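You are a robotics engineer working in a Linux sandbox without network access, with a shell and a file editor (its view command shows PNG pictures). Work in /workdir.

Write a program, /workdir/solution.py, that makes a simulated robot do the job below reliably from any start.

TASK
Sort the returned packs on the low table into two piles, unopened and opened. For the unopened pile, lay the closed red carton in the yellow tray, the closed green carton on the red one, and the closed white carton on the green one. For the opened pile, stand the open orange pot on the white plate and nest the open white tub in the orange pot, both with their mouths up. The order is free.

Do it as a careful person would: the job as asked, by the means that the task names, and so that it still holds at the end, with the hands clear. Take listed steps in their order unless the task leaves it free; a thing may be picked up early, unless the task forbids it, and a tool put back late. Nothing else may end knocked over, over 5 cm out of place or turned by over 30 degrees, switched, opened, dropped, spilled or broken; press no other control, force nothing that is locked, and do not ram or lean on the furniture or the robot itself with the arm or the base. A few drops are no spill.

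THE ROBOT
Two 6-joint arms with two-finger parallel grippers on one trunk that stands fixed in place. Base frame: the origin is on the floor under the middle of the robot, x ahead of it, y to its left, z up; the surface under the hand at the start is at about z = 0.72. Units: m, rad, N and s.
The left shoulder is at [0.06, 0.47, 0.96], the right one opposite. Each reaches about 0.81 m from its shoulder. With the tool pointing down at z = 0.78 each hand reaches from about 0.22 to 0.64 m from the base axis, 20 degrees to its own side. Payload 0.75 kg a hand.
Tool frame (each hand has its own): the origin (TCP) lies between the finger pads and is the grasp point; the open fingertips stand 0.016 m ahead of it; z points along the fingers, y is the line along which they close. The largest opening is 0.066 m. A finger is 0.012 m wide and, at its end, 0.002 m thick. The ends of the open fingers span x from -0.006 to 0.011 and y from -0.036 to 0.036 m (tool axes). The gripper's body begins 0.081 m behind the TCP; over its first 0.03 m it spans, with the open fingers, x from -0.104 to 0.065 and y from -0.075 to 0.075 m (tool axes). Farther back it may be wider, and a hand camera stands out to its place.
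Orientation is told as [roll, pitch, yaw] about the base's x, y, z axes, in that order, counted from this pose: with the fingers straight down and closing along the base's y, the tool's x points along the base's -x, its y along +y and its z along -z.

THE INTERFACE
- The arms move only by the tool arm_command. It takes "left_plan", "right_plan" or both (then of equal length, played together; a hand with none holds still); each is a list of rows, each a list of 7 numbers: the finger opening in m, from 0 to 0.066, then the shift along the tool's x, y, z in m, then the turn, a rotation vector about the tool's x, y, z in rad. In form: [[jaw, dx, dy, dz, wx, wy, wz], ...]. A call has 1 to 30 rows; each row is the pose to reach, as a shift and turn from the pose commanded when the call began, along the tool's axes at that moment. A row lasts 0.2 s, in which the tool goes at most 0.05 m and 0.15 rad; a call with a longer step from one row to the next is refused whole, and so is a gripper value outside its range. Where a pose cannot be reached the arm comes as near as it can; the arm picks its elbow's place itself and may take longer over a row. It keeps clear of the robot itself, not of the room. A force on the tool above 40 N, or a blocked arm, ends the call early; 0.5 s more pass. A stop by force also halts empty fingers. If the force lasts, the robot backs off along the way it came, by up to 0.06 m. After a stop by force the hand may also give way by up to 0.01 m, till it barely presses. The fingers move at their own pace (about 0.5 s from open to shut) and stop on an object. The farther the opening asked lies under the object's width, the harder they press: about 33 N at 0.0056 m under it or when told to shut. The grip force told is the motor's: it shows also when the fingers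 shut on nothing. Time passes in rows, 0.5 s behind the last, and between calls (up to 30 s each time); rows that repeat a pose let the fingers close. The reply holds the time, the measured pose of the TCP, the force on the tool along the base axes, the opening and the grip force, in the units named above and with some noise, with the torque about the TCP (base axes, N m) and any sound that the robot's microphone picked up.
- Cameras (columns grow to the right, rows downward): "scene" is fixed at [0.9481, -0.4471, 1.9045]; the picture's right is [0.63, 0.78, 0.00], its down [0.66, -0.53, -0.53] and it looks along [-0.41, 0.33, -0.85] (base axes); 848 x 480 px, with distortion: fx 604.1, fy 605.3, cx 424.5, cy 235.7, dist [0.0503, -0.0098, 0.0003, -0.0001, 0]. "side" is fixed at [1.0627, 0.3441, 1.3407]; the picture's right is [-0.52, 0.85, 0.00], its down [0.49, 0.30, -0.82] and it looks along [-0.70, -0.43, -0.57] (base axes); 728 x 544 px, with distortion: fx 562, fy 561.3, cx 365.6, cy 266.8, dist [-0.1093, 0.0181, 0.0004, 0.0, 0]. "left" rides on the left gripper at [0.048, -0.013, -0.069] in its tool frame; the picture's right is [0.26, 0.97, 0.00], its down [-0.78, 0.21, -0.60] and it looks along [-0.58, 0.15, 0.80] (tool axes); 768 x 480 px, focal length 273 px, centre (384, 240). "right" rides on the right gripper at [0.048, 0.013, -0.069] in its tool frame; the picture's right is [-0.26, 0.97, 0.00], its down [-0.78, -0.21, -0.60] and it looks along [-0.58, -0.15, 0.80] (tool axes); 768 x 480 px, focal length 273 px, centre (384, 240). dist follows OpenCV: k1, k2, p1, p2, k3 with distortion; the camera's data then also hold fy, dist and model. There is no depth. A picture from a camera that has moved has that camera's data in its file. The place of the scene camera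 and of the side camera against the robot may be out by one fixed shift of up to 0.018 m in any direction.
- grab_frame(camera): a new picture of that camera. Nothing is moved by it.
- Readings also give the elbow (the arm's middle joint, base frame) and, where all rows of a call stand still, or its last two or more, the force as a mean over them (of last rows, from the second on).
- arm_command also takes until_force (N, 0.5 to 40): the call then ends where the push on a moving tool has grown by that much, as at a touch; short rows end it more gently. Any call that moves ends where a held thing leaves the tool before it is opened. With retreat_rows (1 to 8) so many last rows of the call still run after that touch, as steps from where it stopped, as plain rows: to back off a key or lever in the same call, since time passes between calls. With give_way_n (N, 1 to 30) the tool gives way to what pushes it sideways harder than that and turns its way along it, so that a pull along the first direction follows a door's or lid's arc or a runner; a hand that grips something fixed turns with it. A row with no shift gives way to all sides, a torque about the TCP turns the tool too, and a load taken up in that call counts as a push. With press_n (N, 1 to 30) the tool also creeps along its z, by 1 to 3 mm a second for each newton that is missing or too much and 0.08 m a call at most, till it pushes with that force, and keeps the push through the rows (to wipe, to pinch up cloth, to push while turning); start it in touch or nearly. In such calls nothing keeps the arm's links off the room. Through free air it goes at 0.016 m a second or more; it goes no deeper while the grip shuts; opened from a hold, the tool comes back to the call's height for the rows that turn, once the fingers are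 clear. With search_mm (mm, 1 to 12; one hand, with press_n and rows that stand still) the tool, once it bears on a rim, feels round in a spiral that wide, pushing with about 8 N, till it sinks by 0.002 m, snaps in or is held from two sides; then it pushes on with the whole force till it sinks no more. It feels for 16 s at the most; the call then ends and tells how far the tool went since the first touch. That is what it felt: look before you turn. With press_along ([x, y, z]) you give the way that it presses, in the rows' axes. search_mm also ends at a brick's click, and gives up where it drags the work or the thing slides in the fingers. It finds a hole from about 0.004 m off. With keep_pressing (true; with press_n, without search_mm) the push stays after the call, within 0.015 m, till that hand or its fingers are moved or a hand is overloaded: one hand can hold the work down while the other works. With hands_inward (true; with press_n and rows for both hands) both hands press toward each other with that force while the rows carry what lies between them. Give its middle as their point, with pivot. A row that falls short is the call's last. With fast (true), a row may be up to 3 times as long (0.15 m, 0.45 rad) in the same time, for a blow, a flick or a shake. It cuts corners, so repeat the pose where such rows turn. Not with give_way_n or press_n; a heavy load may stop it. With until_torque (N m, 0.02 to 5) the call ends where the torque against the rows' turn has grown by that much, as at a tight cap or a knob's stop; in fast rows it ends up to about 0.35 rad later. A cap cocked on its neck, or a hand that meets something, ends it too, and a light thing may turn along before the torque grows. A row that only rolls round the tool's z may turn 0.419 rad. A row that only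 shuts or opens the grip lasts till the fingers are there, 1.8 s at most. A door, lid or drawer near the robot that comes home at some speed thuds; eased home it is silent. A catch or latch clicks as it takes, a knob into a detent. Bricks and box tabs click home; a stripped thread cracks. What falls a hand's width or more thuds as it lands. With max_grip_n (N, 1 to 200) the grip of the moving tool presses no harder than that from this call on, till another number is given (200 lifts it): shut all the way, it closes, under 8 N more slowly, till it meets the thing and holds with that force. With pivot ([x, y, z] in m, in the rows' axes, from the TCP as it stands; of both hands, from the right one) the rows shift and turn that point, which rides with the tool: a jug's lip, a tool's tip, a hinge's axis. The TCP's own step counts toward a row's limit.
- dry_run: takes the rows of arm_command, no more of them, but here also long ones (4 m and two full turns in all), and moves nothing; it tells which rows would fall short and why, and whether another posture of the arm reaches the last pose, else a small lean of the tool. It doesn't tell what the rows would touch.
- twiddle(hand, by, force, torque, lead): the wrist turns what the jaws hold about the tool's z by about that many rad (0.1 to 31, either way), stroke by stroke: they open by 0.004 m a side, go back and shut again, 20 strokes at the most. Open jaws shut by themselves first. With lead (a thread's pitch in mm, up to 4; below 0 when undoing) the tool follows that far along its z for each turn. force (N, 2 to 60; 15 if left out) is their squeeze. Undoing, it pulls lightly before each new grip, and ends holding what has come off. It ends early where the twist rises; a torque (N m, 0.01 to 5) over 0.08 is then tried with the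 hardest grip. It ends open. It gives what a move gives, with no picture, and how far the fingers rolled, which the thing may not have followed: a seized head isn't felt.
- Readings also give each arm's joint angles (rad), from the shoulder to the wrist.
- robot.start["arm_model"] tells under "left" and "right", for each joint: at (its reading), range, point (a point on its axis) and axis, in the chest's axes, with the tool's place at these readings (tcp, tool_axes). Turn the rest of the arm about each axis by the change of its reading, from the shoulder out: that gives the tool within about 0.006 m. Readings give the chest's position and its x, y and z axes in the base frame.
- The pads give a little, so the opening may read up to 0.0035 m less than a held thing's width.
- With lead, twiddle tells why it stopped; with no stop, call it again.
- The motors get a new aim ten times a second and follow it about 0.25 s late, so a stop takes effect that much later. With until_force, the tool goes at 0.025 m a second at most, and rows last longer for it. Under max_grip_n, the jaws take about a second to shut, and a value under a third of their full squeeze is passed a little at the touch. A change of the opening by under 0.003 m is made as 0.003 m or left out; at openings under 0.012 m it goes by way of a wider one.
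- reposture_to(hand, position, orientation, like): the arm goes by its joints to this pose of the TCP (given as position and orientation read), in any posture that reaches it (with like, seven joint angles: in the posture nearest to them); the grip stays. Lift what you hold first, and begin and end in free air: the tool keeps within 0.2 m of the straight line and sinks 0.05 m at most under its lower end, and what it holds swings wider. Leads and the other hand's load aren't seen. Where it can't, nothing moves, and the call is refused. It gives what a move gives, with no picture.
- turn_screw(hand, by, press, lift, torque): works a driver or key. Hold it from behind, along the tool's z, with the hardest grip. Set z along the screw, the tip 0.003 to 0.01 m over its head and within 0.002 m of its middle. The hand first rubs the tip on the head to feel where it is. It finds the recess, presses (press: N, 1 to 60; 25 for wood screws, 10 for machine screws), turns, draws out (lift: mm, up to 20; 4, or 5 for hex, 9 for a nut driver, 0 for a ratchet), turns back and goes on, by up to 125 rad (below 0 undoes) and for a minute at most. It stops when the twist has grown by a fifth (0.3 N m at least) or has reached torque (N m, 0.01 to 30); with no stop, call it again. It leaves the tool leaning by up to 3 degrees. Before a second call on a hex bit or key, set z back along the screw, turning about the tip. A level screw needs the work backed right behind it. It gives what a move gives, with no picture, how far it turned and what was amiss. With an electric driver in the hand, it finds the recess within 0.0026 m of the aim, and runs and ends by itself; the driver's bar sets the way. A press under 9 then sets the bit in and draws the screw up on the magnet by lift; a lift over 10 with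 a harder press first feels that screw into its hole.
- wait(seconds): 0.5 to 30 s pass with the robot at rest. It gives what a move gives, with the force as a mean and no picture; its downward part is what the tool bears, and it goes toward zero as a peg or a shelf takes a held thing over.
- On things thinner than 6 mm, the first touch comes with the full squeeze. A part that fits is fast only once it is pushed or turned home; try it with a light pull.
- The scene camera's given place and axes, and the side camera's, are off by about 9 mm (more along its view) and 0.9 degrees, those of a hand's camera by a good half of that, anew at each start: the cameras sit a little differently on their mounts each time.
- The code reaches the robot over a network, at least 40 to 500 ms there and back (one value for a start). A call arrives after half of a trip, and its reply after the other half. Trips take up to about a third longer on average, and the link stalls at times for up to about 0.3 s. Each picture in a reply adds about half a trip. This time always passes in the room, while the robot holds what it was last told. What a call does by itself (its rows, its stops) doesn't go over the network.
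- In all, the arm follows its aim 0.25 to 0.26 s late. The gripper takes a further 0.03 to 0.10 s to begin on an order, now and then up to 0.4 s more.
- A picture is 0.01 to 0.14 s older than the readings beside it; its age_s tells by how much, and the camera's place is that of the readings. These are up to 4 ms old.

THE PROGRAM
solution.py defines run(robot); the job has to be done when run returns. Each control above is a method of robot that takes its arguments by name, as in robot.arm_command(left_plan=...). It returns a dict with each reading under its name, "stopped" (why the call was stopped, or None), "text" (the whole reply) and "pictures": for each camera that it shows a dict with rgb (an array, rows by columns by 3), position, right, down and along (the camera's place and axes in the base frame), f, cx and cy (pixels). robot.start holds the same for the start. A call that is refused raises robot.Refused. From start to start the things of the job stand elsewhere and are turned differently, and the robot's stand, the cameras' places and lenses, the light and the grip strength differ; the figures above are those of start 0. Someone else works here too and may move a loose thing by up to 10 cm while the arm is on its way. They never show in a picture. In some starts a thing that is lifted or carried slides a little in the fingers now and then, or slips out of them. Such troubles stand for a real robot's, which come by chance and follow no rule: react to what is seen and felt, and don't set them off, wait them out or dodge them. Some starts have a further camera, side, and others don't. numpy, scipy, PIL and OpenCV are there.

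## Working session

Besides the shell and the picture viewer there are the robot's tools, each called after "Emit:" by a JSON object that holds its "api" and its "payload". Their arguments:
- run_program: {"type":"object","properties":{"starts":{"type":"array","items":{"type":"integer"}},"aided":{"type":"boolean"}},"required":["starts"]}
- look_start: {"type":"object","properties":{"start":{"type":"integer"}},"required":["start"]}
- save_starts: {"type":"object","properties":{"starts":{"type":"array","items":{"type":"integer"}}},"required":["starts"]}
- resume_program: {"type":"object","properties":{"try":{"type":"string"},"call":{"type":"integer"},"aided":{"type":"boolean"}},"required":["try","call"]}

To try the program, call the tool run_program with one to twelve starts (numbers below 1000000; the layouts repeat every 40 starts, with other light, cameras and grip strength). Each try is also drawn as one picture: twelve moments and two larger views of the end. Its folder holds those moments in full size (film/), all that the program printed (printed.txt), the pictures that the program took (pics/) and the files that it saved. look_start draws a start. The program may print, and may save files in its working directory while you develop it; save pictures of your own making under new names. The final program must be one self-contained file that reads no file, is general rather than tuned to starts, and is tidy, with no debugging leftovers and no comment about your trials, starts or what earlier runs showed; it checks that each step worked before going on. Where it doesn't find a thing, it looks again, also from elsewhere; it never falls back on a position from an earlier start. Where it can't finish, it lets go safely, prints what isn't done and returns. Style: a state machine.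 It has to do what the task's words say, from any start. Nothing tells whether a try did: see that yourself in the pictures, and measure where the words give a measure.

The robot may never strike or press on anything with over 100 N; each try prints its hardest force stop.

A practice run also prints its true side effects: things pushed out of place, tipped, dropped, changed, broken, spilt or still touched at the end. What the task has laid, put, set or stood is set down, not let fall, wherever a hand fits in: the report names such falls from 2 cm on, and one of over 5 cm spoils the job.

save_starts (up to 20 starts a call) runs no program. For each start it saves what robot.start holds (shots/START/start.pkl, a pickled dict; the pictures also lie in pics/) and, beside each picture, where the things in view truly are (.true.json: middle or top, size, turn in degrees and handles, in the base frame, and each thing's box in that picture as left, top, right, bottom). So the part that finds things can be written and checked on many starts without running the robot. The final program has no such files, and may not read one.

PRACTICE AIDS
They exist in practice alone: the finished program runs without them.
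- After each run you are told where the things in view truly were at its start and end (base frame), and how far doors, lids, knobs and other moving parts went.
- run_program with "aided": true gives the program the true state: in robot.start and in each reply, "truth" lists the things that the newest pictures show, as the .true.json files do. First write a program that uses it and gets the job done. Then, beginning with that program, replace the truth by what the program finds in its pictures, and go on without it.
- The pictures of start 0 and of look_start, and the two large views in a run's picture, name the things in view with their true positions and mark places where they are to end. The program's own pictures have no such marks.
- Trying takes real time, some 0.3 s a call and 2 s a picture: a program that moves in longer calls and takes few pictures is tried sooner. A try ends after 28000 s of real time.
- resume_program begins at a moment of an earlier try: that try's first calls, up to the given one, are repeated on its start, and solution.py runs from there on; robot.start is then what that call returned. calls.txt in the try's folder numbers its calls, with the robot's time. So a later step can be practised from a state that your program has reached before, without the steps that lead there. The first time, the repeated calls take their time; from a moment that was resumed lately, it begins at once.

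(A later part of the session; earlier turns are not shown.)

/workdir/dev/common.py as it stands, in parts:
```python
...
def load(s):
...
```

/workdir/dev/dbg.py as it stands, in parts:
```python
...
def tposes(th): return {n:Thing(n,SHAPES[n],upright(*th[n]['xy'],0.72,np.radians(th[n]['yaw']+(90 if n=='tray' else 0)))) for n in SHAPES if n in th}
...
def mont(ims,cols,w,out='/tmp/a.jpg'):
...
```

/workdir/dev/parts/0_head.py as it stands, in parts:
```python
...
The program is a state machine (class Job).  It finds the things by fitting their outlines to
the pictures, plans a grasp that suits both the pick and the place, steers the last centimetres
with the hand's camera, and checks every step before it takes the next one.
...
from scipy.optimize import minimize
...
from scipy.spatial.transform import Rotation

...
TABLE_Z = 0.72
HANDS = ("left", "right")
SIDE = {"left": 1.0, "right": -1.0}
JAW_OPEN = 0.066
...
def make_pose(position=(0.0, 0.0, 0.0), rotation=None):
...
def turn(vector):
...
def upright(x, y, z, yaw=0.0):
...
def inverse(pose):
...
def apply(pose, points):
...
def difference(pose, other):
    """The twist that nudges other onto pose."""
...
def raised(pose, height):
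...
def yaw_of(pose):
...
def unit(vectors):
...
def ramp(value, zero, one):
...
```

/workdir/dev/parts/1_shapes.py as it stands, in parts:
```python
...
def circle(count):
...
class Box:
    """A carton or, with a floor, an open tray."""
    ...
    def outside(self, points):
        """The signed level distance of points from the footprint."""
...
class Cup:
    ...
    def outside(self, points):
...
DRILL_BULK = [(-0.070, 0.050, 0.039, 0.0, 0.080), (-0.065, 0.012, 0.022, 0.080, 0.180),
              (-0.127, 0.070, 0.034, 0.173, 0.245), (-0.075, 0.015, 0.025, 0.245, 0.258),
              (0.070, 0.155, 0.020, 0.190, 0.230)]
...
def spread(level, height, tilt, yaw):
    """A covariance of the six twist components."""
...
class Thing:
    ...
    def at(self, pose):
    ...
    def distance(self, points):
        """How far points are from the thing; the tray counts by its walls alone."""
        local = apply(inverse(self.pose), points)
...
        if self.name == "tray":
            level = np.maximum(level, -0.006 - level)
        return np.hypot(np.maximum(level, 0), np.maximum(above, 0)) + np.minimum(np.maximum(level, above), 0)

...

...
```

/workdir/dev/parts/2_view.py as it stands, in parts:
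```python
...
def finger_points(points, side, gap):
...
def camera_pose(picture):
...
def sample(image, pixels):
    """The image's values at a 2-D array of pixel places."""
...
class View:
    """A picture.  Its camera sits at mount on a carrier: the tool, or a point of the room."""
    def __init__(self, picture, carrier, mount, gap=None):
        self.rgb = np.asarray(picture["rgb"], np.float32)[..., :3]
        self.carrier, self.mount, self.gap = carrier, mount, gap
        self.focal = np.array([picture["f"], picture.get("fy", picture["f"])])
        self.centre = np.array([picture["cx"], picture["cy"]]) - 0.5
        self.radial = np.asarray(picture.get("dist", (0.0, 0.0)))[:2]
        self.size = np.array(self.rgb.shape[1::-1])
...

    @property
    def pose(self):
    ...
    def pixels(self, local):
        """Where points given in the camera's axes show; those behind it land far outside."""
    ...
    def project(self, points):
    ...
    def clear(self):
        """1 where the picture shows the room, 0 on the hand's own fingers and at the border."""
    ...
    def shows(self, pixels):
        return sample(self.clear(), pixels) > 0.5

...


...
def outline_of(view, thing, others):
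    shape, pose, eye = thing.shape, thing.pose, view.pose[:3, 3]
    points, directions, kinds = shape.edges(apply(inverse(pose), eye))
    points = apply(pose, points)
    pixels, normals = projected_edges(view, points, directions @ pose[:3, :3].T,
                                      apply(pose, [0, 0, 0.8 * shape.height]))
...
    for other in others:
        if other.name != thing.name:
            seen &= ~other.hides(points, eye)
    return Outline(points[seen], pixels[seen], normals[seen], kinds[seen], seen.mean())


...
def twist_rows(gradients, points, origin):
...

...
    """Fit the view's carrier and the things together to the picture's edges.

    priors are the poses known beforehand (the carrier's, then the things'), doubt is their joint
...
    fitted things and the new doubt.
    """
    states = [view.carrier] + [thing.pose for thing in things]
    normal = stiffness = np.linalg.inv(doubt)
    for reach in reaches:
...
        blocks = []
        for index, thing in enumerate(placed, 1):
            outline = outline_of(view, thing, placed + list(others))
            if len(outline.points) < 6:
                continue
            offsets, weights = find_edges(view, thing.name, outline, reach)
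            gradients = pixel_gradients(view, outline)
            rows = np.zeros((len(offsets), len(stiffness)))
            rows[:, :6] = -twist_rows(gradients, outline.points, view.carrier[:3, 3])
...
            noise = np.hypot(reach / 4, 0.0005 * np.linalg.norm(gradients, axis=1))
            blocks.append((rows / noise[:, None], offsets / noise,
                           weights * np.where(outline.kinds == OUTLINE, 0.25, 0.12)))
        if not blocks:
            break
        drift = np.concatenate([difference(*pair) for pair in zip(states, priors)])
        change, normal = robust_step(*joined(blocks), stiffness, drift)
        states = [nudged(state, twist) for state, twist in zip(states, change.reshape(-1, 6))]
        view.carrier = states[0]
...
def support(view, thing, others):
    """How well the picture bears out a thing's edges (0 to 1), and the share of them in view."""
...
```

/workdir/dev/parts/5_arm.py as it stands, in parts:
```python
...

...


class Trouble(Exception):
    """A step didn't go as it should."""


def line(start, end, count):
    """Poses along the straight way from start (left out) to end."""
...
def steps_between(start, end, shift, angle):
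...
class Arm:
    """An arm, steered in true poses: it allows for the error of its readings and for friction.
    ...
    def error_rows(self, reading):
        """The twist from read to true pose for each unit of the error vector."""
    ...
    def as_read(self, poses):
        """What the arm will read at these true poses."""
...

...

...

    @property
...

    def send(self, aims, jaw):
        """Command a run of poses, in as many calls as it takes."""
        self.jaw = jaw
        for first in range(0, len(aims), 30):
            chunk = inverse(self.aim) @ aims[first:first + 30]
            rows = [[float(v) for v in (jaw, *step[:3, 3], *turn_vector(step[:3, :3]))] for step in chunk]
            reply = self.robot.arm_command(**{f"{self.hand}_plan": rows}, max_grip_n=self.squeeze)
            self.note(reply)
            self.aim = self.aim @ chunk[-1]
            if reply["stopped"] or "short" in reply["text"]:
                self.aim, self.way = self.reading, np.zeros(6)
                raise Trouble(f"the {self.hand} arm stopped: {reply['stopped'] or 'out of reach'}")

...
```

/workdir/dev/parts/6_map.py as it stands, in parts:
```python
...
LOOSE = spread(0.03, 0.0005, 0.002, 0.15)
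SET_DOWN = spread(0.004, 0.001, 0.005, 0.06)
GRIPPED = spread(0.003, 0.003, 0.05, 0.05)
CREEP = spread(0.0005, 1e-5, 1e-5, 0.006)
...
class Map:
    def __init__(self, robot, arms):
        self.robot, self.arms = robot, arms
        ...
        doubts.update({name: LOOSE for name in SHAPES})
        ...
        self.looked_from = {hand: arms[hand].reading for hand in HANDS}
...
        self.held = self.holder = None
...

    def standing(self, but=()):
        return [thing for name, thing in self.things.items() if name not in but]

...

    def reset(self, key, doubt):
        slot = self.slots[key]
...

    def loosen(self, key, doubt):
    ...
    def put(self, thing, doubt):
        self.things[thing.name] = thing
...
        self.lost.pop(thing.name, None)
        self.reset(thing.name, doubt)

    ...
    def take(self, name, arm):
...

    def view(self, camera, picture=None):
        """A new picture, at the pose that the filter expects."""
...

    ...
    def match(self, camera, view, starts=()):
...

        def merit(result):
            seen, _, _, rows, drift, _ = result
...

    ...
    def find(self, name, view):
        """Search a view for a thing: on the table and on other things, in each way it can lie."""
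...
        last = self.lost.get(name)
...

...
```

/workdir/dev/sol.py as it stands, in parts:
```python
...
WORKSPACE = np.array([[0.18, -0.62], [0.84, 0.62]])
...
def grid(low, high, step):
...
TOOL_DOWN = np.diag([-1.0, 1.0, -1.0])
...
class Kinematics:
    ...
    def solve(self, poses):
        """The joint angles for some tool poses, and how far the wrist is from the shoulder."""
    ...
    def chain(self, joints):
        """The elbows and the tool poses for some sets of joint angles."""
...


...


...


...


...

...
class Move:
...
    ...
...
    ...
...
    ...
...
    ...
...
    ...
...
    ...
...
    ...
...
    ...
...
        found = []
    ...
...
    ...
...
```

View /tmp/a.jpg

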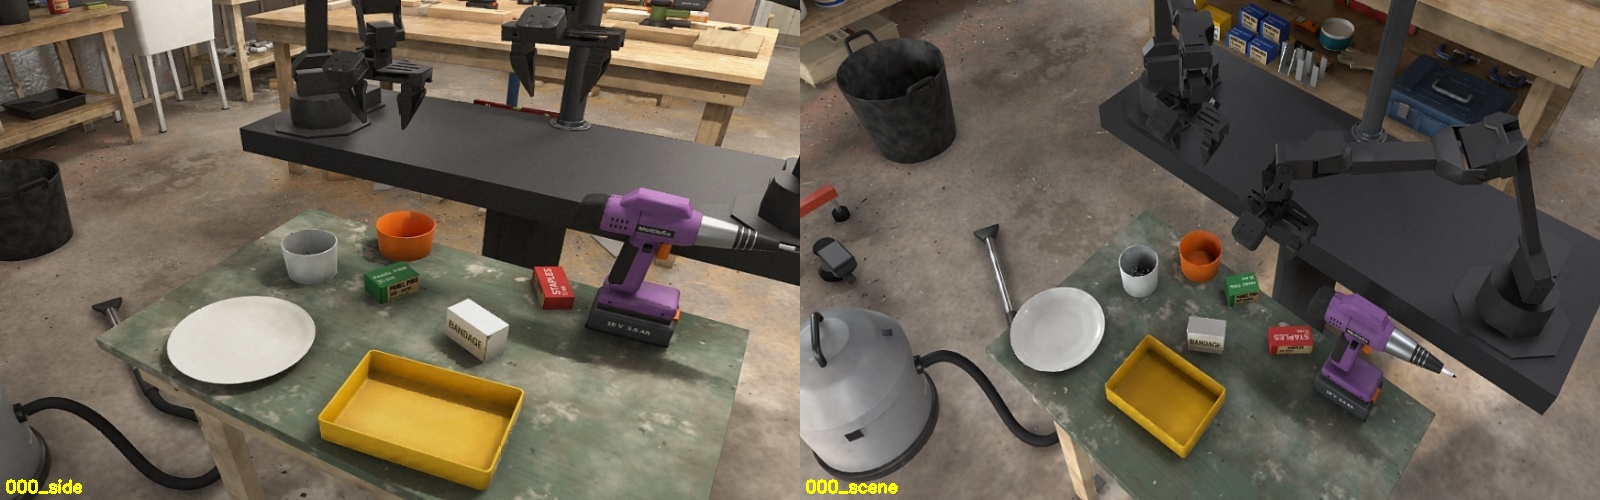

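```bash
cd /workdir/dev && python - <<'E'
import re
def sub(p,a,b,n=1):
    s=open(p).read(); assert s.count(a)>=1,(p,a); open(p,'w').write(s.replace(a,b,n))
# shapes: distance also from below; drill parts
sub('parts/1_shapes.py','''        level, above = self.shape.outside(local), local[..., 2] - self.shape.height
''','''        level = self.shape.outside(local)
        above = np.maximum(local[..., 2] - self.shape.height, -local[..., 2])
''')
s=open('parts/1_shapes.py').read().rstrip('\n')+'''


def drill_parts(pose):
    return [Thing("drill", Box(x_to - x_from, 2 * half, z_to - z_from),
                  pose @ upright((x_from + x_to) / 2, 0.0, z_from))
            for x_from, x_to, half, z_from, z_to in DRILL_BULK]


'''
open('parts/1_shapes.py','w').write(s)
# view: screens, no special case for a held thing
p='parts/2_view.py'
sub(p,'''        self.layers = {}

''','''        self.layers, self.balls = {}, np.zeros((0, 4))

''')
sub(p,'''        return sample(self.clear(), pixels) > 0.5
''','''        return sample(self.clear(), pixels) > 0.5

    def screened(self, points):
        """Which of the points lie behind the balls that stand for the arms."""
        eye = self.pose[:3, 3]
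        rays, centres = points - eye, self.balls[:, :3] - eye
        along = np.clip(unit(rays) @ centres.T, 0, np.linalg.norm(rays, axis=1, keepdims=True))
        misses = np.linalg.norm(unit(rays)[:, None] * along[..., None] - centres, axis=-1)
        return (misses < self.balls[:, 3]).any(1)
''')
sub(p,'''    seen = view.shows(pixels[None])[0]
''','''    seen = view.shows(pixels[None])[0] & ~view.screened(points)
''')
sub(p,'''def fit(view, things, priors, doubt, others, reaches, held=None):''','''def fit(view, things, priors, doubt, others, reaches):''')
sub(p,'''    covariance.  The pose of the thing named held is in the carrier's axes.  The others only hide
    things.  Leaves the view at the fitted pose; returns the fitted things and the new doubt.
''','''    covariance.  The others only hide things.  Leaves the view at the fitted pose; returns the
    fitted things and the new doubt.
''')
sub(p,'''        placed = [thing.at(view.carrier @ state if thing.name == held else state)
                  for thing, state in zip(things, states[1:])]
''','''        placed = [thing.at(state) for thing, state in zip(things, states[1:])]
''')
sub(p,'''            own = twist_rows(gradients, outline.points, thing.pose[:3, 3])
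            if thing.name == held:
                own = own @ np.kron(np.eye(2), view.carrier[:3, :3])
            else:
                rows[:, :6] = -twist_rows(gradients, outline.points, view.carrier[:3, 3])
            rows[:, 6 * index:6 * index + 6] = own
''','''            rows[:, :6] = -twist_rows(gradients, outline.points, view.carrier[:3, 3])
            rows[:, 6 * index:6 * index + 6] = twist_rows(gradients, outline.points, thing.pose[:3, 3])
''')
# arm: balls
p='parts/5_arm.py'
sub(p,'''class Trouble(Exception):''','''# Balls (x, y, z, radius) that cover a finger, y counted outward from its face, and the hand's body.
FINGER_BALLS = np.array([[0, 1, 14, 3], [8, 1, 14, 3], [4, 1, 4, 7], [2, 4, -8, 10], [1, 7, -22, 14],
                         [-3, 19, -42, 21], [-4, 22, -64, 24]]) / 1000
BODY_BALLS = np.array([[0, -56, -92, 25], [0, -20, -92, 28], [0, 20, -92, 28], [0, 56, -92, 25],
                       [48, -10, -82, 23], [48, 10, -82, 23], [-48, 0, -112, 32], [-80, -12, -104, 30],
                       [-80, 12, -104, 30], [-75, 0, -130, 32], [0, 0, -130, 45], [0, 0, -170, 40]]) / 1000


class Trouble(Exception):''')
sub(p,'''    def send(self, aims, jaw):''','''    def balls(self, poses, gap, load=None):
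        """For each pose, the balls that cover the load, the fingers, the hand and the arm."""
        own = [np.c_[finger_points(FINGER_BALLS[:, :3], side, gap), FINGER_BALLS[:, 3]] for side in (-1, 1)]
        own = np.concatenate(([load] if load is not None else []) + own + [BODY_BALLS])
        centres = np.einsum("nij,kj->nki", poses[:, :3, :3], own[:, :3]) + poses[:, None, :3, 3]
        kinematics, readings = self.kinematics, self.as_read(poses)
        wrists = readings[:, None, :3, 3] - kinematics.hand * readings[:, None, :3, 2]
        elbows = kinematics.chain(kinematics.solve(readings)[0])[0][:, None]
        steps = np.linspace(0, 1, 7)[:, None]
        centres = np.concatenate([centres, wrists + steps * (elbows - wrists),
                                  elbows + steps[1:] * (kinematics.shoulder - elbows)], axis=1)
        return centres, np.r_[own[:, 3], np.full(13, 0.04)]

    def strain(self, poses):
        return self.kinematics.strain(*self.kinematics.solve(self.as_read(poses)))

    @property
    def bulk(self):
        """The balls that cover the arm as it stands."""
        centres, radii = self.balls(self.pose[None], self.gap)
        return np.c_[centres[0], radii]

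    def send(self, aims, jaw):''')
E
cat > /tmp/new_map.py <<'E'
    def view(self, camera, picture=None):
        """A new picture, at the pose that the filter expects."""
        picture = picture or self.robot.grab_frame(camera=camera)["pictures"][camera]
        if camera in HANDS:
            arm = self.arms[camera]
            arm.reading = camera_pose(picture) @ inverse(arm.nominal_mount)
        for hand in HANDS:
            self.age_error(hand, 0.04 if hand == camera else 0.0)
        if camera in HANDS:
            view = View(picture, arm.pose, arm.mount, arm.gap)
        else:
            self.loosen(camera, spread(0.001, 0.001, 0.001, 0.001))
            view = View(picture, self.cameras[camera], np.eye(4))
        view.balls = np.concatenate([self.arms[hand].bulk for hand in HANDS if hand != camera])
        return view

    def age_error(self, hand, least):
        """Forget the part of an arm's error that held only where the arm was before."""
        arm, nearby = self.arms[hand], self.slots[hand][-6:]
        moved = difference(arm.reading, self.looked_from[hand])
        self.looked_from[hand] = arm.reading
        kept = np.exp(-least - np.linalg.norm(moved[:3]) / 0.3 - np.linalg.norm(moved[3:]) / 1.5)
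        arm.error[-6:] *= kept
        self.doubt[nearby, :] *= kept
        self.doubt[:, nearby] *= kept
        self.loosen(hand, np.diag(Arm.ERROR_SPREAD[-6:] ** 2) * (1 - kept ** 2))

    def placed(self):
        """All known things at their places in the room, the held one included."""
        carried = [self.held.at(self.holder.pose @ self.held.pose)] if self.held else []
        return self.standing() + carried

    def rows_of(self, key):
        """How the pose in the room of a camera's carrier or of a thing hangs on the filter's state."""
        rows = np.zeros((6, len(self.doubt)))
        if key in HANDS:
            rows[:, self.slots[key]] = self.arms[key].error_rows(self.arms[key].reading)
        elif self.held and key == self.held.name:
            axes = self.holder.pose[:3, :3]
            rows = self.rows_of(self.holder.hand)
            rows[:3] += np.cross(rows[3:].T, axes @ self.held.pose[:3, 3]).T
            rows[:, self.slots[key]] = np.kron(np.eye(2), axes)
        else:
            rows[:, self.slots[key]] = np.eye(6)
        return rows

    def match(self, camera, view, starts=()):
        """Fit the known things to a view and learn from those that the picture bears out.

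        starts are things as a search found them in this view.  Returns, for each thing that
        should show, its support and the share of its edges in view.
        """
        known, expected = {thing.name: thing for thing in self.placed()}, view.carrier
        for name in known:
            self.loosen(name, CREEP if name in self.things else GRIPPED * (0.5 if camera == self.holder.hand else 0.02))
        hiders = list(known.values()) + self.drill
        names = [name for name in known if outline_of(view, known[name], hiders).share > 0.12]
        begin = {**known, **{thing.name: thing for thing in starts}}

        def attempt(names, things, reaches):
            rows = np.concatenate([self.rows_of(key) for key in [camera] + names])
            priors = [expected] + [known[name].pose for name in names]
            others = [thing for thing in hiders if thing.name not in names]
            things, doubt = fit(view, things, priors, rows @ self.doubt @ rows.T, others, reaches)
            seen = {thing.name: support(view, thing, things + others) for thing in things}
            drift = [difference(*pair) for pair in zip([view.carrier] + [t.pose for t in things], priors)]
            return seen, things, view.carrier, rows, np.concatenate(drift), doubt

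E
python - <<'E'
p='/workdir/dev/parts/6_map.py'
s=open(p).read()
a=s.index('    def view(self, camera'); b=s.index('        def merit(result)')
s=s[:a]+open('/tmp/new_map.py').read()+s[b:]
s=s.replace('self.things, self.lost, self.drill = {}, {}, None','self.things, self.lost, self.drill = {}, {}, []')
s=s.replace('others = [thing for thing in self.hiders() if thing.name != name]','others = [thing for thing in self.placed() + self.drill if thing.name != name]')
open(p,'w').write(s)
E
cat > parts/7_plan.py <<'E'
# ---------------------------------------------------------------------------------------------
# Planning: where to grip, where to set down, and the ways in between
# ---------------------------------------------------------------------------------------------

BEAM = Thing("beam", Box(0.4, 1.4, 0.83), upright(-0.022, 0.0, 0.0))
GRIP_POINT = np.array([0.004, 0.0, 0.008])
GRIP_DEPTH = {"red": 0.015, "green": 0.018, "white": 0.020, "pot": 0.012, "tub": 0.006}
WALL = 0.002
HOVER = 0.085
TURNS = np.array([upright(0, 0, 0, yaw) for yaw in np.arange(24) * np.pi / 12])


def backed(poses, distance):
    """Tool poses drawn back along the fingers."""
    return poses @ make_pose((0.0, 0.0, -distance))


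def lifted(poses, height):
    return make_pose((0.0, 0.0, height)) @ poses


def levelled(pose):
    return upright(*pose[:3, 3], yaw_of(pose))


def thickness(shape):
    """What lies between the fingers: a cup's wall or a carton's width."""
    return WALL if shape.is_round else shape.width


def release_gap(shape):
    return min(JAW_OPEN, thickness(shape) + 0.014)


def load_balls(held):
    """Small balls over the held thing, in the tool's axes."""
    rings = [held.shape.foot, held.shape.top]
    if not held.shape.is_round:
        rings += [(ring + np.roll(ring, 1, 0)) / 2 for ring in rings]
    points = apply(held.pose, np.concatenate(rings))
    return np.c_[points, np.full(len(points), 0.001)]


def grips(thing):
    """The tool's poses in the thing's axes, each with the opening for it and a price."""
    shape = thing.shape
    z = shape.height - min(GRIP_DEPTH[thing.name], shape.height / 2)
    if shape.is_round:
        places = [((0.0, side * (shape.radius - WALL / 2), z), 0.0) for side in (-1, 1)]
        jaws = [(0.028, 0.0), (0.018, 0.3)]
    else:
        places = [((0.0, 0.0, z), 0.0)] + [((way * 0.22 * shape.length, 0.0, z), 0.6) for way in (-1, 1)]
        jaws = [(min(JAW_OPEN, shape.width + 0.022), 0.0), (min(JAW_OPEN, shape.width + 0.010), 0.4)]
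    for (point, aside), (jaw, narrow), lean in itertools.product(places, jaws, np.radians(range(-45, 46, 5))):
        tool = make_pose(point, turn([0.0, lean, 0.0]) @ TOOL_DOWN) @ make_pose(-GRIP_POINT)
        yield tool, jaw, aside + narrow + 1.5 * lean ** 2


def seats(thing, base):
    """The poses that a thing may take on or in its base, and their prices."""
    shifts = grid((-0.04, -0.02), (0.04, 0.02), 0.02) if base.name == "tray" else np.zeros((1, 2))
    local = np.array([upright(*shift, base.shape.seat) @ spin for shift in shifts for spin in TURNS])
    askew = np.abs(local[:, 1, 0]) * (np.abs(local[:, 0, 0]) if base.name == "tray" else 1.0)
    prices = 10 * np.linalg.norm(local[:, :2, 3], axis=1) + (0.0 if thing.shape.is_round else 0.4) * askew
    if base.name == "tray":
        corners = np.array([apply(pose, thing.shape.foot) for pose in local])
        prices[base.shape.outside(corners).max(1) > -0.018] = np.inf
    return levelled(base.pose) @ local, prices


@dataclass
class Move:
    """Taking one thing, and setting it on its base or, with none, at a spot on the table."""
    price: float
    arm: Arm
    name: str
    grip: np.ndarray
    jaw: float
    base: str
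    spot: np.ndarray


class Planner:
    def __init__(self, room):
        self.room = room
        self.random = np.random.default_rng(0)
        self.disregarded = None

    def obstacles(self):
        return self.room.standing(but=(self.disregarded,)) + self.room.drill + [BEAM]

    def clearance(self, arm, poses, gap, touched=(), load=None):
        """How much room the arm has at each pose.  Fingers and load may meet the touched things."""
        centres, radii = arm.balls(poses, gap, load)
        meeting = np.arange(len(radii)) < 2 * len(FINGER_BALLS) + (0 if load is None else len(load))
        room = centres[..., 2] - TABLE_Z + (meeting if touched else 0.0)
        for thing in self.obstacles():
            distance = thing.distance(centres) - (0.006 if thing.name == "drill" else 0.0)
            room = np.minimum(room, distance + meeting if thing.name in touched else distance)
        return (room - radii).min(1)

    def effort(self, arm, stations, gap, touched):
        """The price of each of some short motions, given as arrays of poses along them."""
        strain = np.max([arm.strain(poses) for poses in stations], axis=0)
        room = np.where(strain < 1, 1.0, -1.0)
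        for poses in stations:
            possible = room > 0
            if possible.any():
                room[possible] = np.minimum(room[possible], self.clearance(arm, poses[possible], gap, touched))
        return np.where(room > 0.001, 1.2 * strain ** 4 + 2.5 * ramp(room, 0.025, 0.0) ** 2, np.inf)

    def picking(self, arm, name, tools, jaw):
        return self.effort(arm, [tools, backed(tools, 0.04), backed(tools, HOVER), lifted(tools, 0.03)],
                           jaw, (name,))

    def placing(self, arm, thing, base, tools):
        touched = (thing.name,) if base in (None, "tray") else (thing.name, base)
        return self.effort(arm, [tools, backed(tools, 0.04), backed(tools, HOVER), lifted(tools, 0.07)],
                           release_gap(thing.shape), touched)

    def vacant(self, thing, poses, but, margin):
        """Which of the poses the thing can be lowered into without meeting another."""
        outline = load_balls(thing.at(np.eye(4)))[:, :3]
        points = np.r_[outline, outline * [0.5, 0.5, 1], outline + [0, 0, 0.12]]
        points = np.einsum("nij,kj->nki", poses[:, :3, :3], points) + poses[:, None, :3, 3]
        free = np.ones(len(poses), bool)
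        for other in self.obstacles():
            if other.name not in but:
                free &= other.distance(points).min(1) > margin
        return free

    def free_seats(self, thing, base):
        poses, prices = seats(thing, self.room.things[base])
        pile = next(pile for pile in PILES if base in pile)
        keep = np.isfinite(prices) & self.vacant(thing, poses, pile[:pile.index(base) + 2], 0.005)
        return poses[keep], prices[keep]

    def free_spots(self, thing, margin=0.035):
        """Poses on the open table, among the places where things are known to have stood."""
        border = cv2.convexHull(np.array(self.room.ground, np.float32))
        tray = self.room.things.get("tray")
        places = [upright(x, y, TABLE_Z) for x, y in grid(*WORKSPACE, 0.04)
                  if cv2.pointPolygonTest(border, (x, y), True) > thing.shape.radius / 2]
        poses = (np.array(places)[:, None] @ TURNS[::2]).reshape(-1, 4, 4)
        if tray:
            poses = poses[tray.shape.outside(apply(inverse(tray.pose), poses[:, :3, 3])) > 0]
        return poses[self.vacant(thing, poses, (thing.name,), margin)]

    def takes(self, name):
        """Each way in which a hand can take the thing: price, arm, grip, its turn, and opening."""
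        thing = self.room.things[name]
        if any(self.room.rests_on(other.name, name) for other in self.room.standing(but=(self.disregarded,))):
            return []
        turns = TURNS if thing.shape.is_round else TURNS[::12]
        tools, jaws, prices = map(np.array, zip(*grips(thing)))
        found = []
        for arm, jaw in itertools.product(self.room.arms.values(), np.unique(jaws)):
            chosen = np.flatnonzero(jaws == jaw)
            poses = (levelled(thing.pose) @ turns @ tools[chosen, None]).reshape(-1, 4, 4)
            efforts = self.picking(arm, name, poses, jaw).reshape(len(chosen), -1)
            found += [(effort.min() + prices[k], arm, tools[k], turns[effort.argmin()], jaw)
                      for k, effort in zip(chosen, efforts) if np.isfinite(effort.min())]
        return sorted(found, key=lambda take: take[0])

    def moves(self, name, base, poses, prices):
        """The ways to bring a thing to one of the poses, the best first."""
        thing, found = self.room.things[name], []
        for price, arm, tool, spin, jaw in self.takes(name) if len(poses) else ():
            if len(found) > 8 and price > sorted(move.price for move in found)[8]:
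                break
            totals = price + prices + self.placing(arm, thing, base, poses @ tool)
            if np.isfinite(totals.min()):
                found.append(Move(totals.min(), arm, name, spin @ tool, jaw, base,
                                  poses[totals.argmin()] @ inverse(spin)))
        return sorted(found, key=lambda move: move.price)

    def direct(self, name, base):
        return self.moves(name, base, *self.free_seats(self.room.things[name], base))

    def relays(self, name, base):
        """The ways to set a thing on the table where a hand can take it on to its base."""
        thing = self.room.things[name]
        spots, (poses, prices) = self.free_spots(thing), self.free_seats(thing, base)
        onward = np.full(len(spots), np.inf)
        choices = list(grips(thing))
        for arm, (tool, jaw, price) in itertools.product(self.room.arms.values(), choices[:19]):
            rest = price + (prices + self.placing(arm, thing, base, poses @ tool)).min(initial=np.inf)
            if np.isfinite(rest) and len(spots):
                onward = np.minimum(onward, rest + self.picking(arm, name, spots @ tool, jaw))
        onward = np.minimum(onward, onward.reshape(-1)[np.arange(len(spots))])
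        keep = np.argsort(onward)[:min(300, np.isfinite(onward).sum())]
        return self.moves(name, None, spots[keep], onward[keep] + 1.0)

    def clearings(self, name, base):
        """The ways to move aside a thing that keeps another from being taken or set down."""
        found = []
        for other in self.room.standing(but=("tray", "plate", name, base)):
            self.disregarded = other.name
            helps = self.direct(name, base) or self.relays(name, base)
            self.disregarded = None
            if helps:
                spots = self.free_spots(other)
                near = np.linalg.norm(spots[:, :2, 3] - self.room.things[name].pose[:2, 3], axis=1)
                found += self.moves(other.name, None, spots, helps[0].price + 1.0 + 3 * ramp(near, 0.22, 0.1))
        return sorted(found, key=lambda move: move.price)

    def route(self, arm, start, goal, gap, load=None):
        """Poses between which the arm can go straight, from start to goal, or None."""
        other = next(each for each in self.room.arms.values() if each is not arm).bulk

        def room_at(poses):
            centres, radii = arm.balls(poses, gap, load)
            between = np.linalg.norm(centres[:, :, None] - other[:, :3], axis=-1) - other[:, 3] - radii[:, None]
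            return np.minimum(self.clearance(arm, poses, gap, load=load), between.min((1, 2)))

        ends = np.array([start, goal])
        end_room, limit = room_at(ends), max(1.0, arm.strain(ends).max() + 0.03)

        def passable(poses, wide):
            gone = np.linalg.norm(poses[:, None, :3, 3] - ends[:, :3, 3], axis=-1)
            needed = np.minimum(wide, (end_room - 0.003 + 0.15 * gone).min(1))
            return (arm.strain(poses) < limit) & (room_at(poses) > needed)

        for wide, count in ((0.025, 150), (0.012, 500)):
            vias = self.vias(start, goal, count)
            nodes = np.r_[ends, vias[passable(vias, wide)][:count // 3]]
            path = shortest_path(nodes, load is not None, lambda a, b: passable(
                line(a, b, steps_between(a, b, 0.012, 0.08)), wide).all())
            if path:
                return path
        return None

    def vias(self, start, goal, count):
        """Poses through which a way might lead; all lean as the start or the goal does."""
        poses = [raised(end, height) for end in (start, goal) for height in (0.02, 0.045, 0.07, 0.1, 0.14, 0.2)]
        for _ in range(count):
            share = self.random.uniform()
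            place = (1 - share) * start[:3, 3] + share * goal[:3, 3] + self.random.normal(0, [0.07, 0.07, 0])
            place[2] += 0.3 * self.random.uniform() ** 2
            spin = turn([0.0, 0.0, self.random.normal(0, 0.9)])
            poses.append(make_pose(place, spin @ (start if self.random.uniform() > share else goal)[:3, :3]))
        return np.array(poses)


def shortest_path(nodes, low, passable):
    """The cheapest passable way from the first node to the second; with low, height costs."""
    places, axes = nodes[:, :3, 3], nodes[:, :3, :3].reshape(-1, 9)
    costs = (np.linalg.norm(places[:, None] - places, axis=-1) + 0.02
             + 0.04 * np.linalg.norm(axes[:, None] - axes, axis=-1))
    if low:
        costs *= 1 + 5 * (places[:, None, 2] + places[:, 2] - 2 * TABLE_Z)
    checked = set()
    for _ in range(250):
        before = dijkstra(costs, indices=0, return_predecessors=True)[1]
        path = [1]
        while path[-1] > 0:
            path.append(before[path[-1]])
        if path[-1] < 0:
            return None
        for a, b in set(zip(path, path[1:])) - checked:
            if not passable(nodes[a], nodes[b]):
                costs[a, b] = costs[b, a] = 0
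                break
            checked.add((a, b))
        else:
            return [nodes[k] for k in path[-2::-1]]
    return None


E
python - <<'E'
def sub(p,a,b,n=1):
    s=open(p).read(); assert s.count(a)>=1,(p,a); open(p,'w').write(s.replace(a,b,n))
sub('parts/0_head.py','from scipy.spatial.transform','from scipy.sparse.csgraph import dijkstra\nfrom scipy.spatial.transform')
sub('parts/0_head.py','TABLE_Z = 0.72\n','PILES = (("plate", "pot", "tub"), ("tray", "red", "green", "white"))\nTABLE_Z = 0.72\n')
sub('parts/6_map.py','''        self.held = self.holder = None

    def standing''','''        self.held = self.holder = None
        self.ground = []

    def standing''')
sub('parts/6_map.py','''    def reset(self''','''    def rests_on(self, name, base):
        """Whether a thing is on or in another, however far from its middle."""
        if name == base or name not in self.things or base not in self.things:
            return False
        thing, under = self.things[name], self.things[base]
        place = apply(inverse(under.pose), thing.pose[:3, 3])
        return abs(place[2] - under.shape.seat) < 0.009 and under.shape.outside(place) < 0

    def reset(self''')
sub('parts/6_map.py','''        self.things[thing.name] = thing
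''','''        self.things[thing.name] = thing
        if thing.pose[2, 3] < TABLE_Z + 0.002:
            self.ground += list(apply(thing.pose, thing.shape.foot)[:, :2])
''')
sub('parts/7_plan.py','''        onward = np.minimum(onward, onward.reshape(-1)[np.arange(len(spots))])
''','')
E
./build.sh
cat > t8.py <<'E'
# offline planner test on true layouts
from dbg import *
import time
class Fake:
    def __init__(s,st): s.start=st
    def grab_frame(s,camera): return {'pictures':s.start['pictures']}
def setup(s,rng=None):
    st,th=load(s); P=tposes(th); rb=Fake(st); arms={h:Arm(rb,h) for h in HANDS}; m=Map(rb,arms)
    for t in P.values(): m.put(t,LOOSE)
    m.drill=drill_parts(upright(*th['gun']['xy'],.72,np.radians(th['gun']['yaw'])))
    for h in HANDS: arms[h].reading=make_pose((.29,SIDE[h]*.44,1.12),turn([0,0,-SIDE[h]*.7])@TOOL_DOWN)
    return m,Planner(m)
def sim(m,pl):
    out=''
    for pile in PILES:
        for base,name in zip(pile,pile[1:]):
            for k in range(3):
                t=time.time(); kind=''
                mv=pl.direct(name,base)
                if not mv or mv[0].price>3.5:
                    mv=sorted(mv+pl.relays(name,base),key=lambda x:x.price)
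                if not mv or mv[0].price>4.5:
                    mv=sorted(mv+pl.clearings(name,base),key=lambda x:x.price)
                ok=None
                for i,x in enumerate(mv[:6]):
                    th=m.things[x.name]; tool=th.pose@x.grip
                    r1=pl.route(x.arm,x.arm.pose,backed(tool,HOVER),x.jaw)
                    m.things.pop(x.name)
                    r2=r1 and pl.route(x.arm,lifted(tool,.025),lifted(x.spot@x.grip,.07),thickness(th.shape),load_balls(th.at(inverse(x.grip))))
                    m.things[x.name]=th
                    if r2: ok=x; break
                if ok is None: out+=f' {name}:FAIL({len(mv)})'; return out
                lean=np.degrees(np.arccos(-x.grip[2,2]))
                out+=f" {x.name[:3]}{'' if x.base else '>T'}:{x.arm.hand[0]}{lean:.0f}/{x.price:.1f}/{len(r1)}{len(r2)}{'!'*i}"+(f'({time.time()-t:.0f}s)' if time.time()-t>4 else '')
                m.put(th.at(x.spot),SET_DOWN)
                if x.base: break
    return out
if __name__=='__main__':
    for s in eval(sys.argv[1]):
        print(s,sim(*setup(s)),flush=True)
E
export OMP_NUM_THREADS=1 OPENBLAS_NUM_THREADS=1; (python t8.py "range(0,20)" > /tmp/t8a.txt 2>&1 &  python t8.py "range(20,40)" > /tmp/t8b.txt 2>&1; wait); cat /tmp/t8a.txt /tmp/t8b.txt | cut -c1-200
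```

```text
0  pot:r35/1.1/13 tub:r35/0.9/12 red:FAIL(0)
1  pot:r15/0.2/13 tub:r20/0.2/12 gre>T:r10/7.1/11(14s) red>T:l10/6.0/31(15s) red:l30/4.1/23(4s) gre>T:r0/2.0/11(4s) gre:l35/1.0/21 whi>T:l0/1.8/21 whi:l40/0.9/22!!(13s)
2  pot:l0/0.0/11 tub:l0/0.0/12 red:r10/0.1/13 gre>T:l40/4.0/12 gre:r5/0.0/14 whi:l45/2.4/11
3  pot:r35/0.8/11 tub:r30/0.7/14 red:FAIL(0)
4  pot:r35/0.9/12!(6s) tub:r30/0.8/12!(7s) red:FAIL(0)
5  pot:r20/0.3/13 tub:r20/0.3/12!(6s) red:FAIL(0)
6  pot:r0/0.0/12 tub:r5/0.0/13 red:l15/5.9/23(12s) gre:l25/0.6/22 whi:l20/2.4/22
7  pot:r25/0.6/12 tub:r30/0.5/13 red:FAIL(0)
8  pot:r30/0.6/11 tub:r30/0.6/12 red:l25/4.0/23 gre:l30/0.7/22 whi>T:l5/1.7/21 whi:l35/0.6/22
9  pot:r20/0.4/13!(10s) tub:r25/0.4/13 red:FAIL(0)
10  pot:r0/0.0/11 tub:r0/0.0/12 red:FAIL(0)
11  pot:r35/1.0/12!(7s) tub:r35/0.8/12!(8s) red:FAIL(0)
12  pot:r20/0.4/12 tub:r25/0.3/13 red:FAIL(0)
13  pot:r5/0.0/13 tub:r5/0.0/12 whi>T:l20/6.6/21(11s) red:l30/4.3/32 gre:l30/1.0/22 whi:l35/0.9/22
14  pot:r35/0.9/12 tub:r30/0.8/12!(6s) red:l20/3.1/23 gre:l25/0.5/22 whi:l25/0.6/22
15  pot:r30/0.7/11 tub:r30/0.6/12 red:FAIL(0)
16  pot:r30/0.7/12 tub:r30/0.6/13 red:FAIL(0)
17  pot:l0/0.0/12 tub:l20/0.2/13 red:FAIL(0)
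18  pot:r10/0.1/12 tub:r15/0.1/13 red:l20/2.5/23 gre:l30/1.9/32 whi:l20/1.5/23
19  pot:r35/1.0/11 tub:r35/0.8/12 red:FAIL(0)
20  pot:l0/0.0/12 tub:l10/0.1/12 red:r40/5.2/24(8s) gre:r15/2.4/12 whi:r0/0.0/22
21  pot:r10/0.1/14 tub:r15/0.1/12 red:FAIL(0)
22  pot:r25/0.6/12 tub:r30/0.5/13 red:FAIL(0)
23  pot:r25/0.4/11 tub:r25/0.4/13 red:l25/5.1/22(15s) gre:l25/1.5/22(6s) whi>T:r25/2.4/11!(9s) whi:l35/0.8/22
24  pot:r20/0.3/11 tub:r20/0.3/12!(7s) gre>T:l20/5.1/21(8s) red:l30/3.6/22 gre:l30/1.1/21 whi:l30/1.4/22
25  pot:r20/0.3/11 tub:r25/0.3/13 red:FAIL(0)
26  pot:r30/0.7/11!!!!(21s) tub:r30/0.5/12 red:FAIL(0)
27  pot:r10/0.2/12 tub:r15/0.2/13 red:FAIL(0)
28  pot:r25/0.4/12 tub:r25/0.4/12 red:FAIL(0)
29  pot:r30/0.6/11 tub:r30/0.5/14 red:FAIL(0)
30  pot:r25/0.5/12 tub:r25/0.4/12 red:FAIL(0)
31  pot:r0/0.0/12 tub:r5/0.0/12 red:l10/2.5/22 gre:l20/0.4/22 whi:l20/0.5/22
32  pot:r30/0.7/11 tub:r30/0.6/13 red:FAIL(0)
33  pot:r35/0.9/12!(8s) tub:r35/0.8/12 red:l30/4.4/32 gre:l25/0.6/22 whi:l25/1.1/22
34  pot:r30/0.9/12!(8s) tub:r30/0.7/12 red:FAIL(0)
35  pot:r25/0.4/12 tub:r25/0.4/12 red:FAIL(0)
36  pot:r30/0.7/12 tub:r30/0.6/12 red:l15/2.9/23 gre:l15/0.6/22 whi:l25/0.4/22
37  pot:r35/0.8/11!!!!(23s) tub:r30/0.6/12 whi>T:l10/6.3/23(6s) red:l30/4.8/24(12s) gre:l20/2.3/23 whi:l35/0.8/21
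38  pot:r5/0.1/12 tub:l30/0.7/12 red:r20/1.7/22 whi>T:r15/4.7/22 gre:r35/2.4/22 whi:r0/0.0/12
39  pot:r30/0.7/11 tub:r30/0.6/12 red:FAIL(0)
```

```bash
cd /workdir/dev && cat > t9.py <<'E'
from t8 import *
def why(m,pl,name):
    th=m.things[name]; rows=[]
    for h,arm in m.arms.items():
        best=None
        for tool,jaw,price in grips(th):
            for sp in (TURNS if th.shape.is_round else TURNS[::12]):
                T=th.pose@sp@tool; P=np.array([T,backed(T,.04),backed(T,HOVER),lifted(T,.03)])
                st=arm.strain(P).max()
                if st>1: continue
                c,r=arm.balls(P,jaw); worst=(1,)
                for k,o in enumerate(pl.obstacles()):
                    d=o.distance(c)-r-(.006 if o.name=='drill' else 0)
                    if o.name==name: d[:,:14]=1
                    i=np.unravel_index(d.argmin(),d.shape)
                    if d.min()<worst[0]: worst=(round(d.min(),3),o.name+str(k-7 if k>6 else ''),int(i[0]),int(i[1]))
                if best is None or worst[0]>best[0][0]: best=(worst,round(np.degrees(np.arctan2(tool[0,2],-tool[2,2]))),round(np.degrees(yaw_of(T@make_pose(rotation=TOOL_DOWN)))),round(st,1))
        rows.append((h[0],best))
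    return rows
ims=[]
for s in eval(sys.argv[1]):
    m,pl=setup(s); print(s,len(pl.takes('red')),why(m,pl,'red'))
    im=np.full((330,480,3),255,np.uint8); f=lambda p:np.c_[240-p[:,1]*480,330-(p[:,0]-.15)*480].astype(np.int32)
    for o in m.standing()+m.drill:
        col={'red':(0,0,255),'green':(0,160,0),'drill':(200,0,200),'tray':(0,200,220),'pot':(0,120,255)}.get(o.name,(90,90,90))
        cv2.polylines(im,[f(apply(o.pose,o.shape.top))],True,col,1,cv2.LINE_AA)
    cv2.putText(im,str(s),(5,20),0,.7,0,2); ims.append(im)
mont(ims,4,480)
E
python t9.py "[0,3,4,5,7,9,10,11,12,15,16,17]" | sed 's/np.float64//g'
```

```text
0 0 [('l', (((-0.002), 'drill2', 1, 18), -30, -148, (0.0))), ('r', None)]
3 82 [('l', (((0.03), 'drill2', 3, 19), -20, -108, (0.0))), ('r', (((0.022), 'beam5', 0, 17), 30, 72, (1.0)))]
4 42 [('l', (((0.02), 'drill2', 1, 18), -10, -135, (0.0))), ('r', None)]
5 0 [('l', (((-0.005), 'drill2', 0, 28), -20, -48, (0.6))), ('r', None)]
7 84 [('l', (((0.041), 'green', 0, 12), -5, -104, (0.1))), ('r', None)]
9 0 [('l', (((-0.008), 'white', 0, 5), -20, -14, (0.1))), ('r', None)]
10 30 [('l', (((-0.006), 'drill2', 0, 28), 10, -117, (0.9))), ('r', (((0.029), 'green', 0, 5), 20, 63, (0.8)))]
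11 2 [('l', (((0.004), 'drill2', 0, 28), -20, -24, (0.5))), ('r', None)]
12 0 [('l', (((-0.003), 'drill2', 2, 14), -5, 165, (0.6))), ('r', None)]
15 66 [('l', (((0.023), 'drill2', 0, 29), 15, 89, (1.0))), ('r', (((0.028), 'green', 0, 18), 15, 89, (1.0)))]
16 88 [('l', (((0.039), 'drill2', 3, 17), 25, 12, (0.0))), ('r', None)]
17 0 [('l', None), ('r', None)]
```

View /tmp/a.jpg

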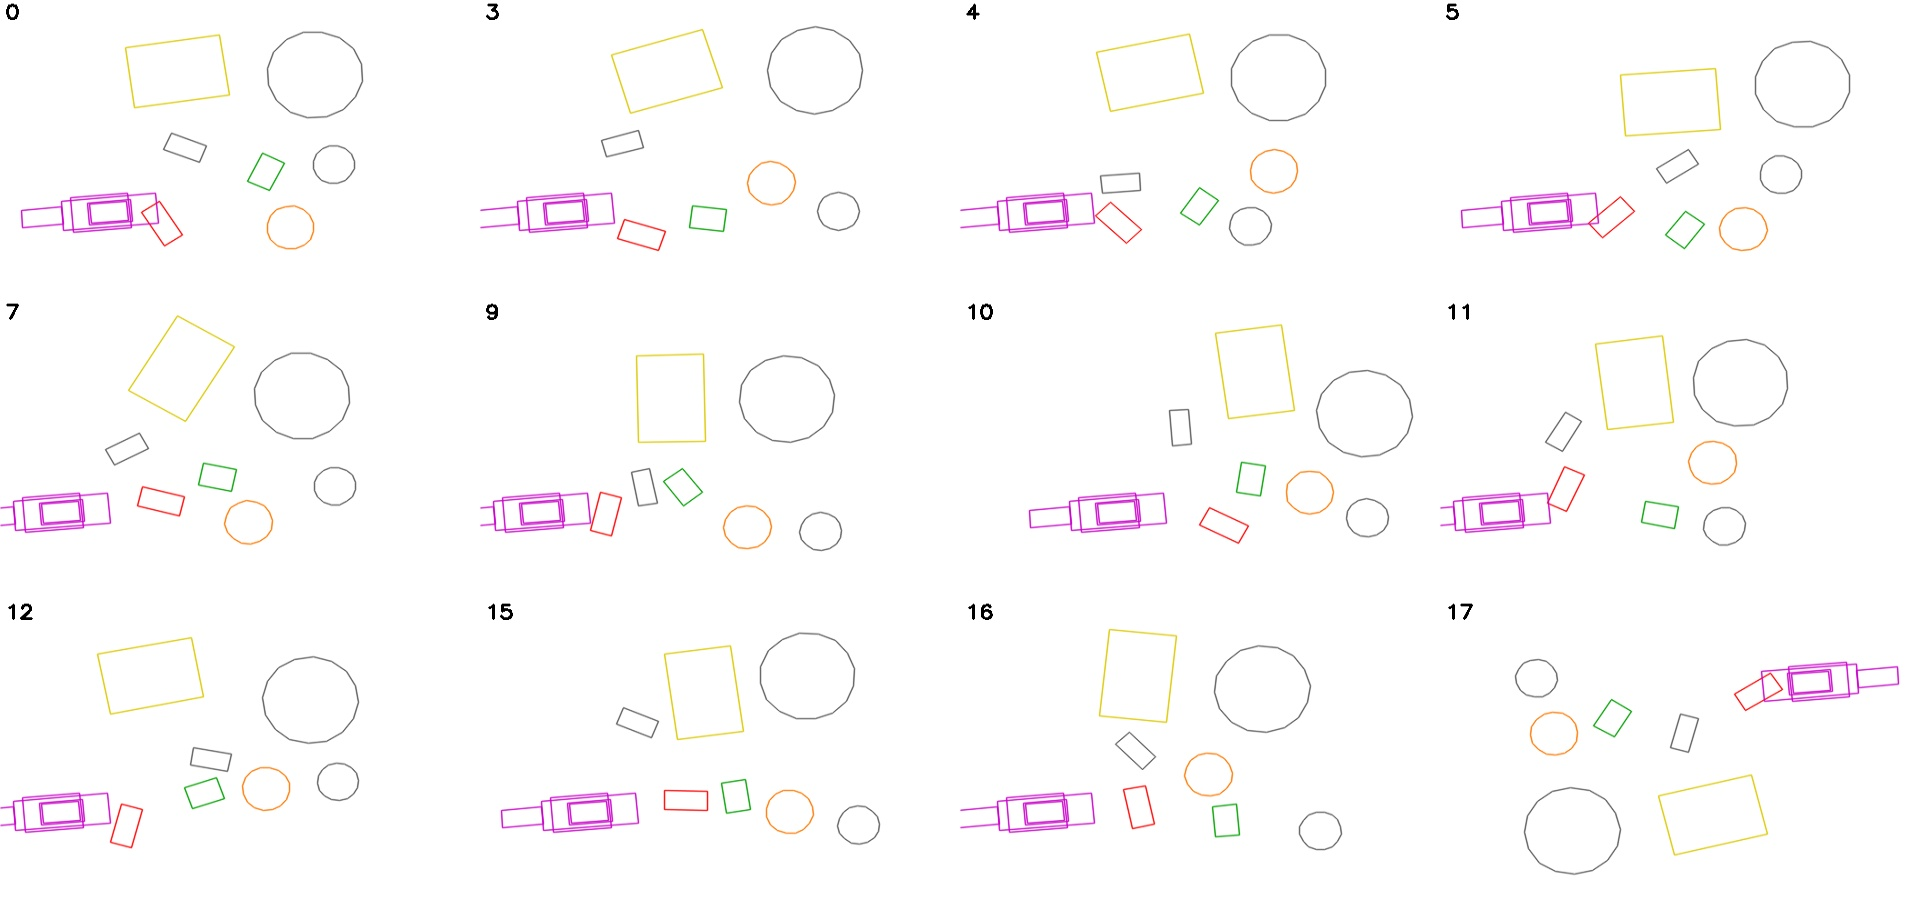

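```bash
cd /workdir/dev && cat > t10.py <<'E'
from dbg import *
from t8 import Fake
ims=[]
for s in range(40):
    st,th=load(s)
    for c in st['pictures']:
        if c in HANDS: continue
        for h in HANDS:
            arm=Arm(Fake(st),h); v=View(st['pictures'][c],camera_pose(st['pictures'][c]),np.eye(4))
            T=arm.pose; ctr=apply(T,[0,0,-.1]); u=v.project(ctr[None])[0]
            d=T[:3,:3].T@(v.pose[:3,3]-ctr); dist=np.linalg.norm(d); d/=dist
            r=.15*v.focal[0]/dist
            if (u-r*.8<0).any() or (u+r*.8>v.size).any(): continue
            ims.append((abs(d[1])+(v.focal[0]/dist)/4000,s,c,h,v,arm,u,r,d))
ims.sort(key=lambda x:-x[0]); out=[]
for _,s,c,h,v,arm,u,r,d in ims[:6]:
    k=300/r; M=np.array([[k,0,300-k*u[0]],[0,k,300-k*u[1]]])
    im=cv2.warpAffine((255*(v.rgb[:,:,::-1]/255)**.55).astype(np.uint8),M,(600,600),flags=cv2.INTER_CUBIC)
    f=lambda p:(v.project(apply(arm.pose,p))*k+M[:,2]).astype(int)
    for p,col in (([0,0,0],(0,0,255)),([.048,0,-.069],(0,255,0)),([.065,0,-.081],(255,0,0)),([-.104,0,-.081],(255,0,0)),([.065,0,-.111],(255,0,0)),([-.104,0,-.111],(255,0,0)),([0,0,-.2],(0,255,255))):
        cv2.circle(im,tuple(f([p])[0]),4,col,-1)
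    cv2.putText(im,f'{s} {c} {h} {np.round(d,1)}',(5,20),0,.6,(0,255,255),2); out.append(im)
cv2.imwrite('/tmp/a.jpg',np.vstack([np.hstack(out[:3]),np.hstack(out[3:])]))
E
python t10.py
```

```text
(no output)
```

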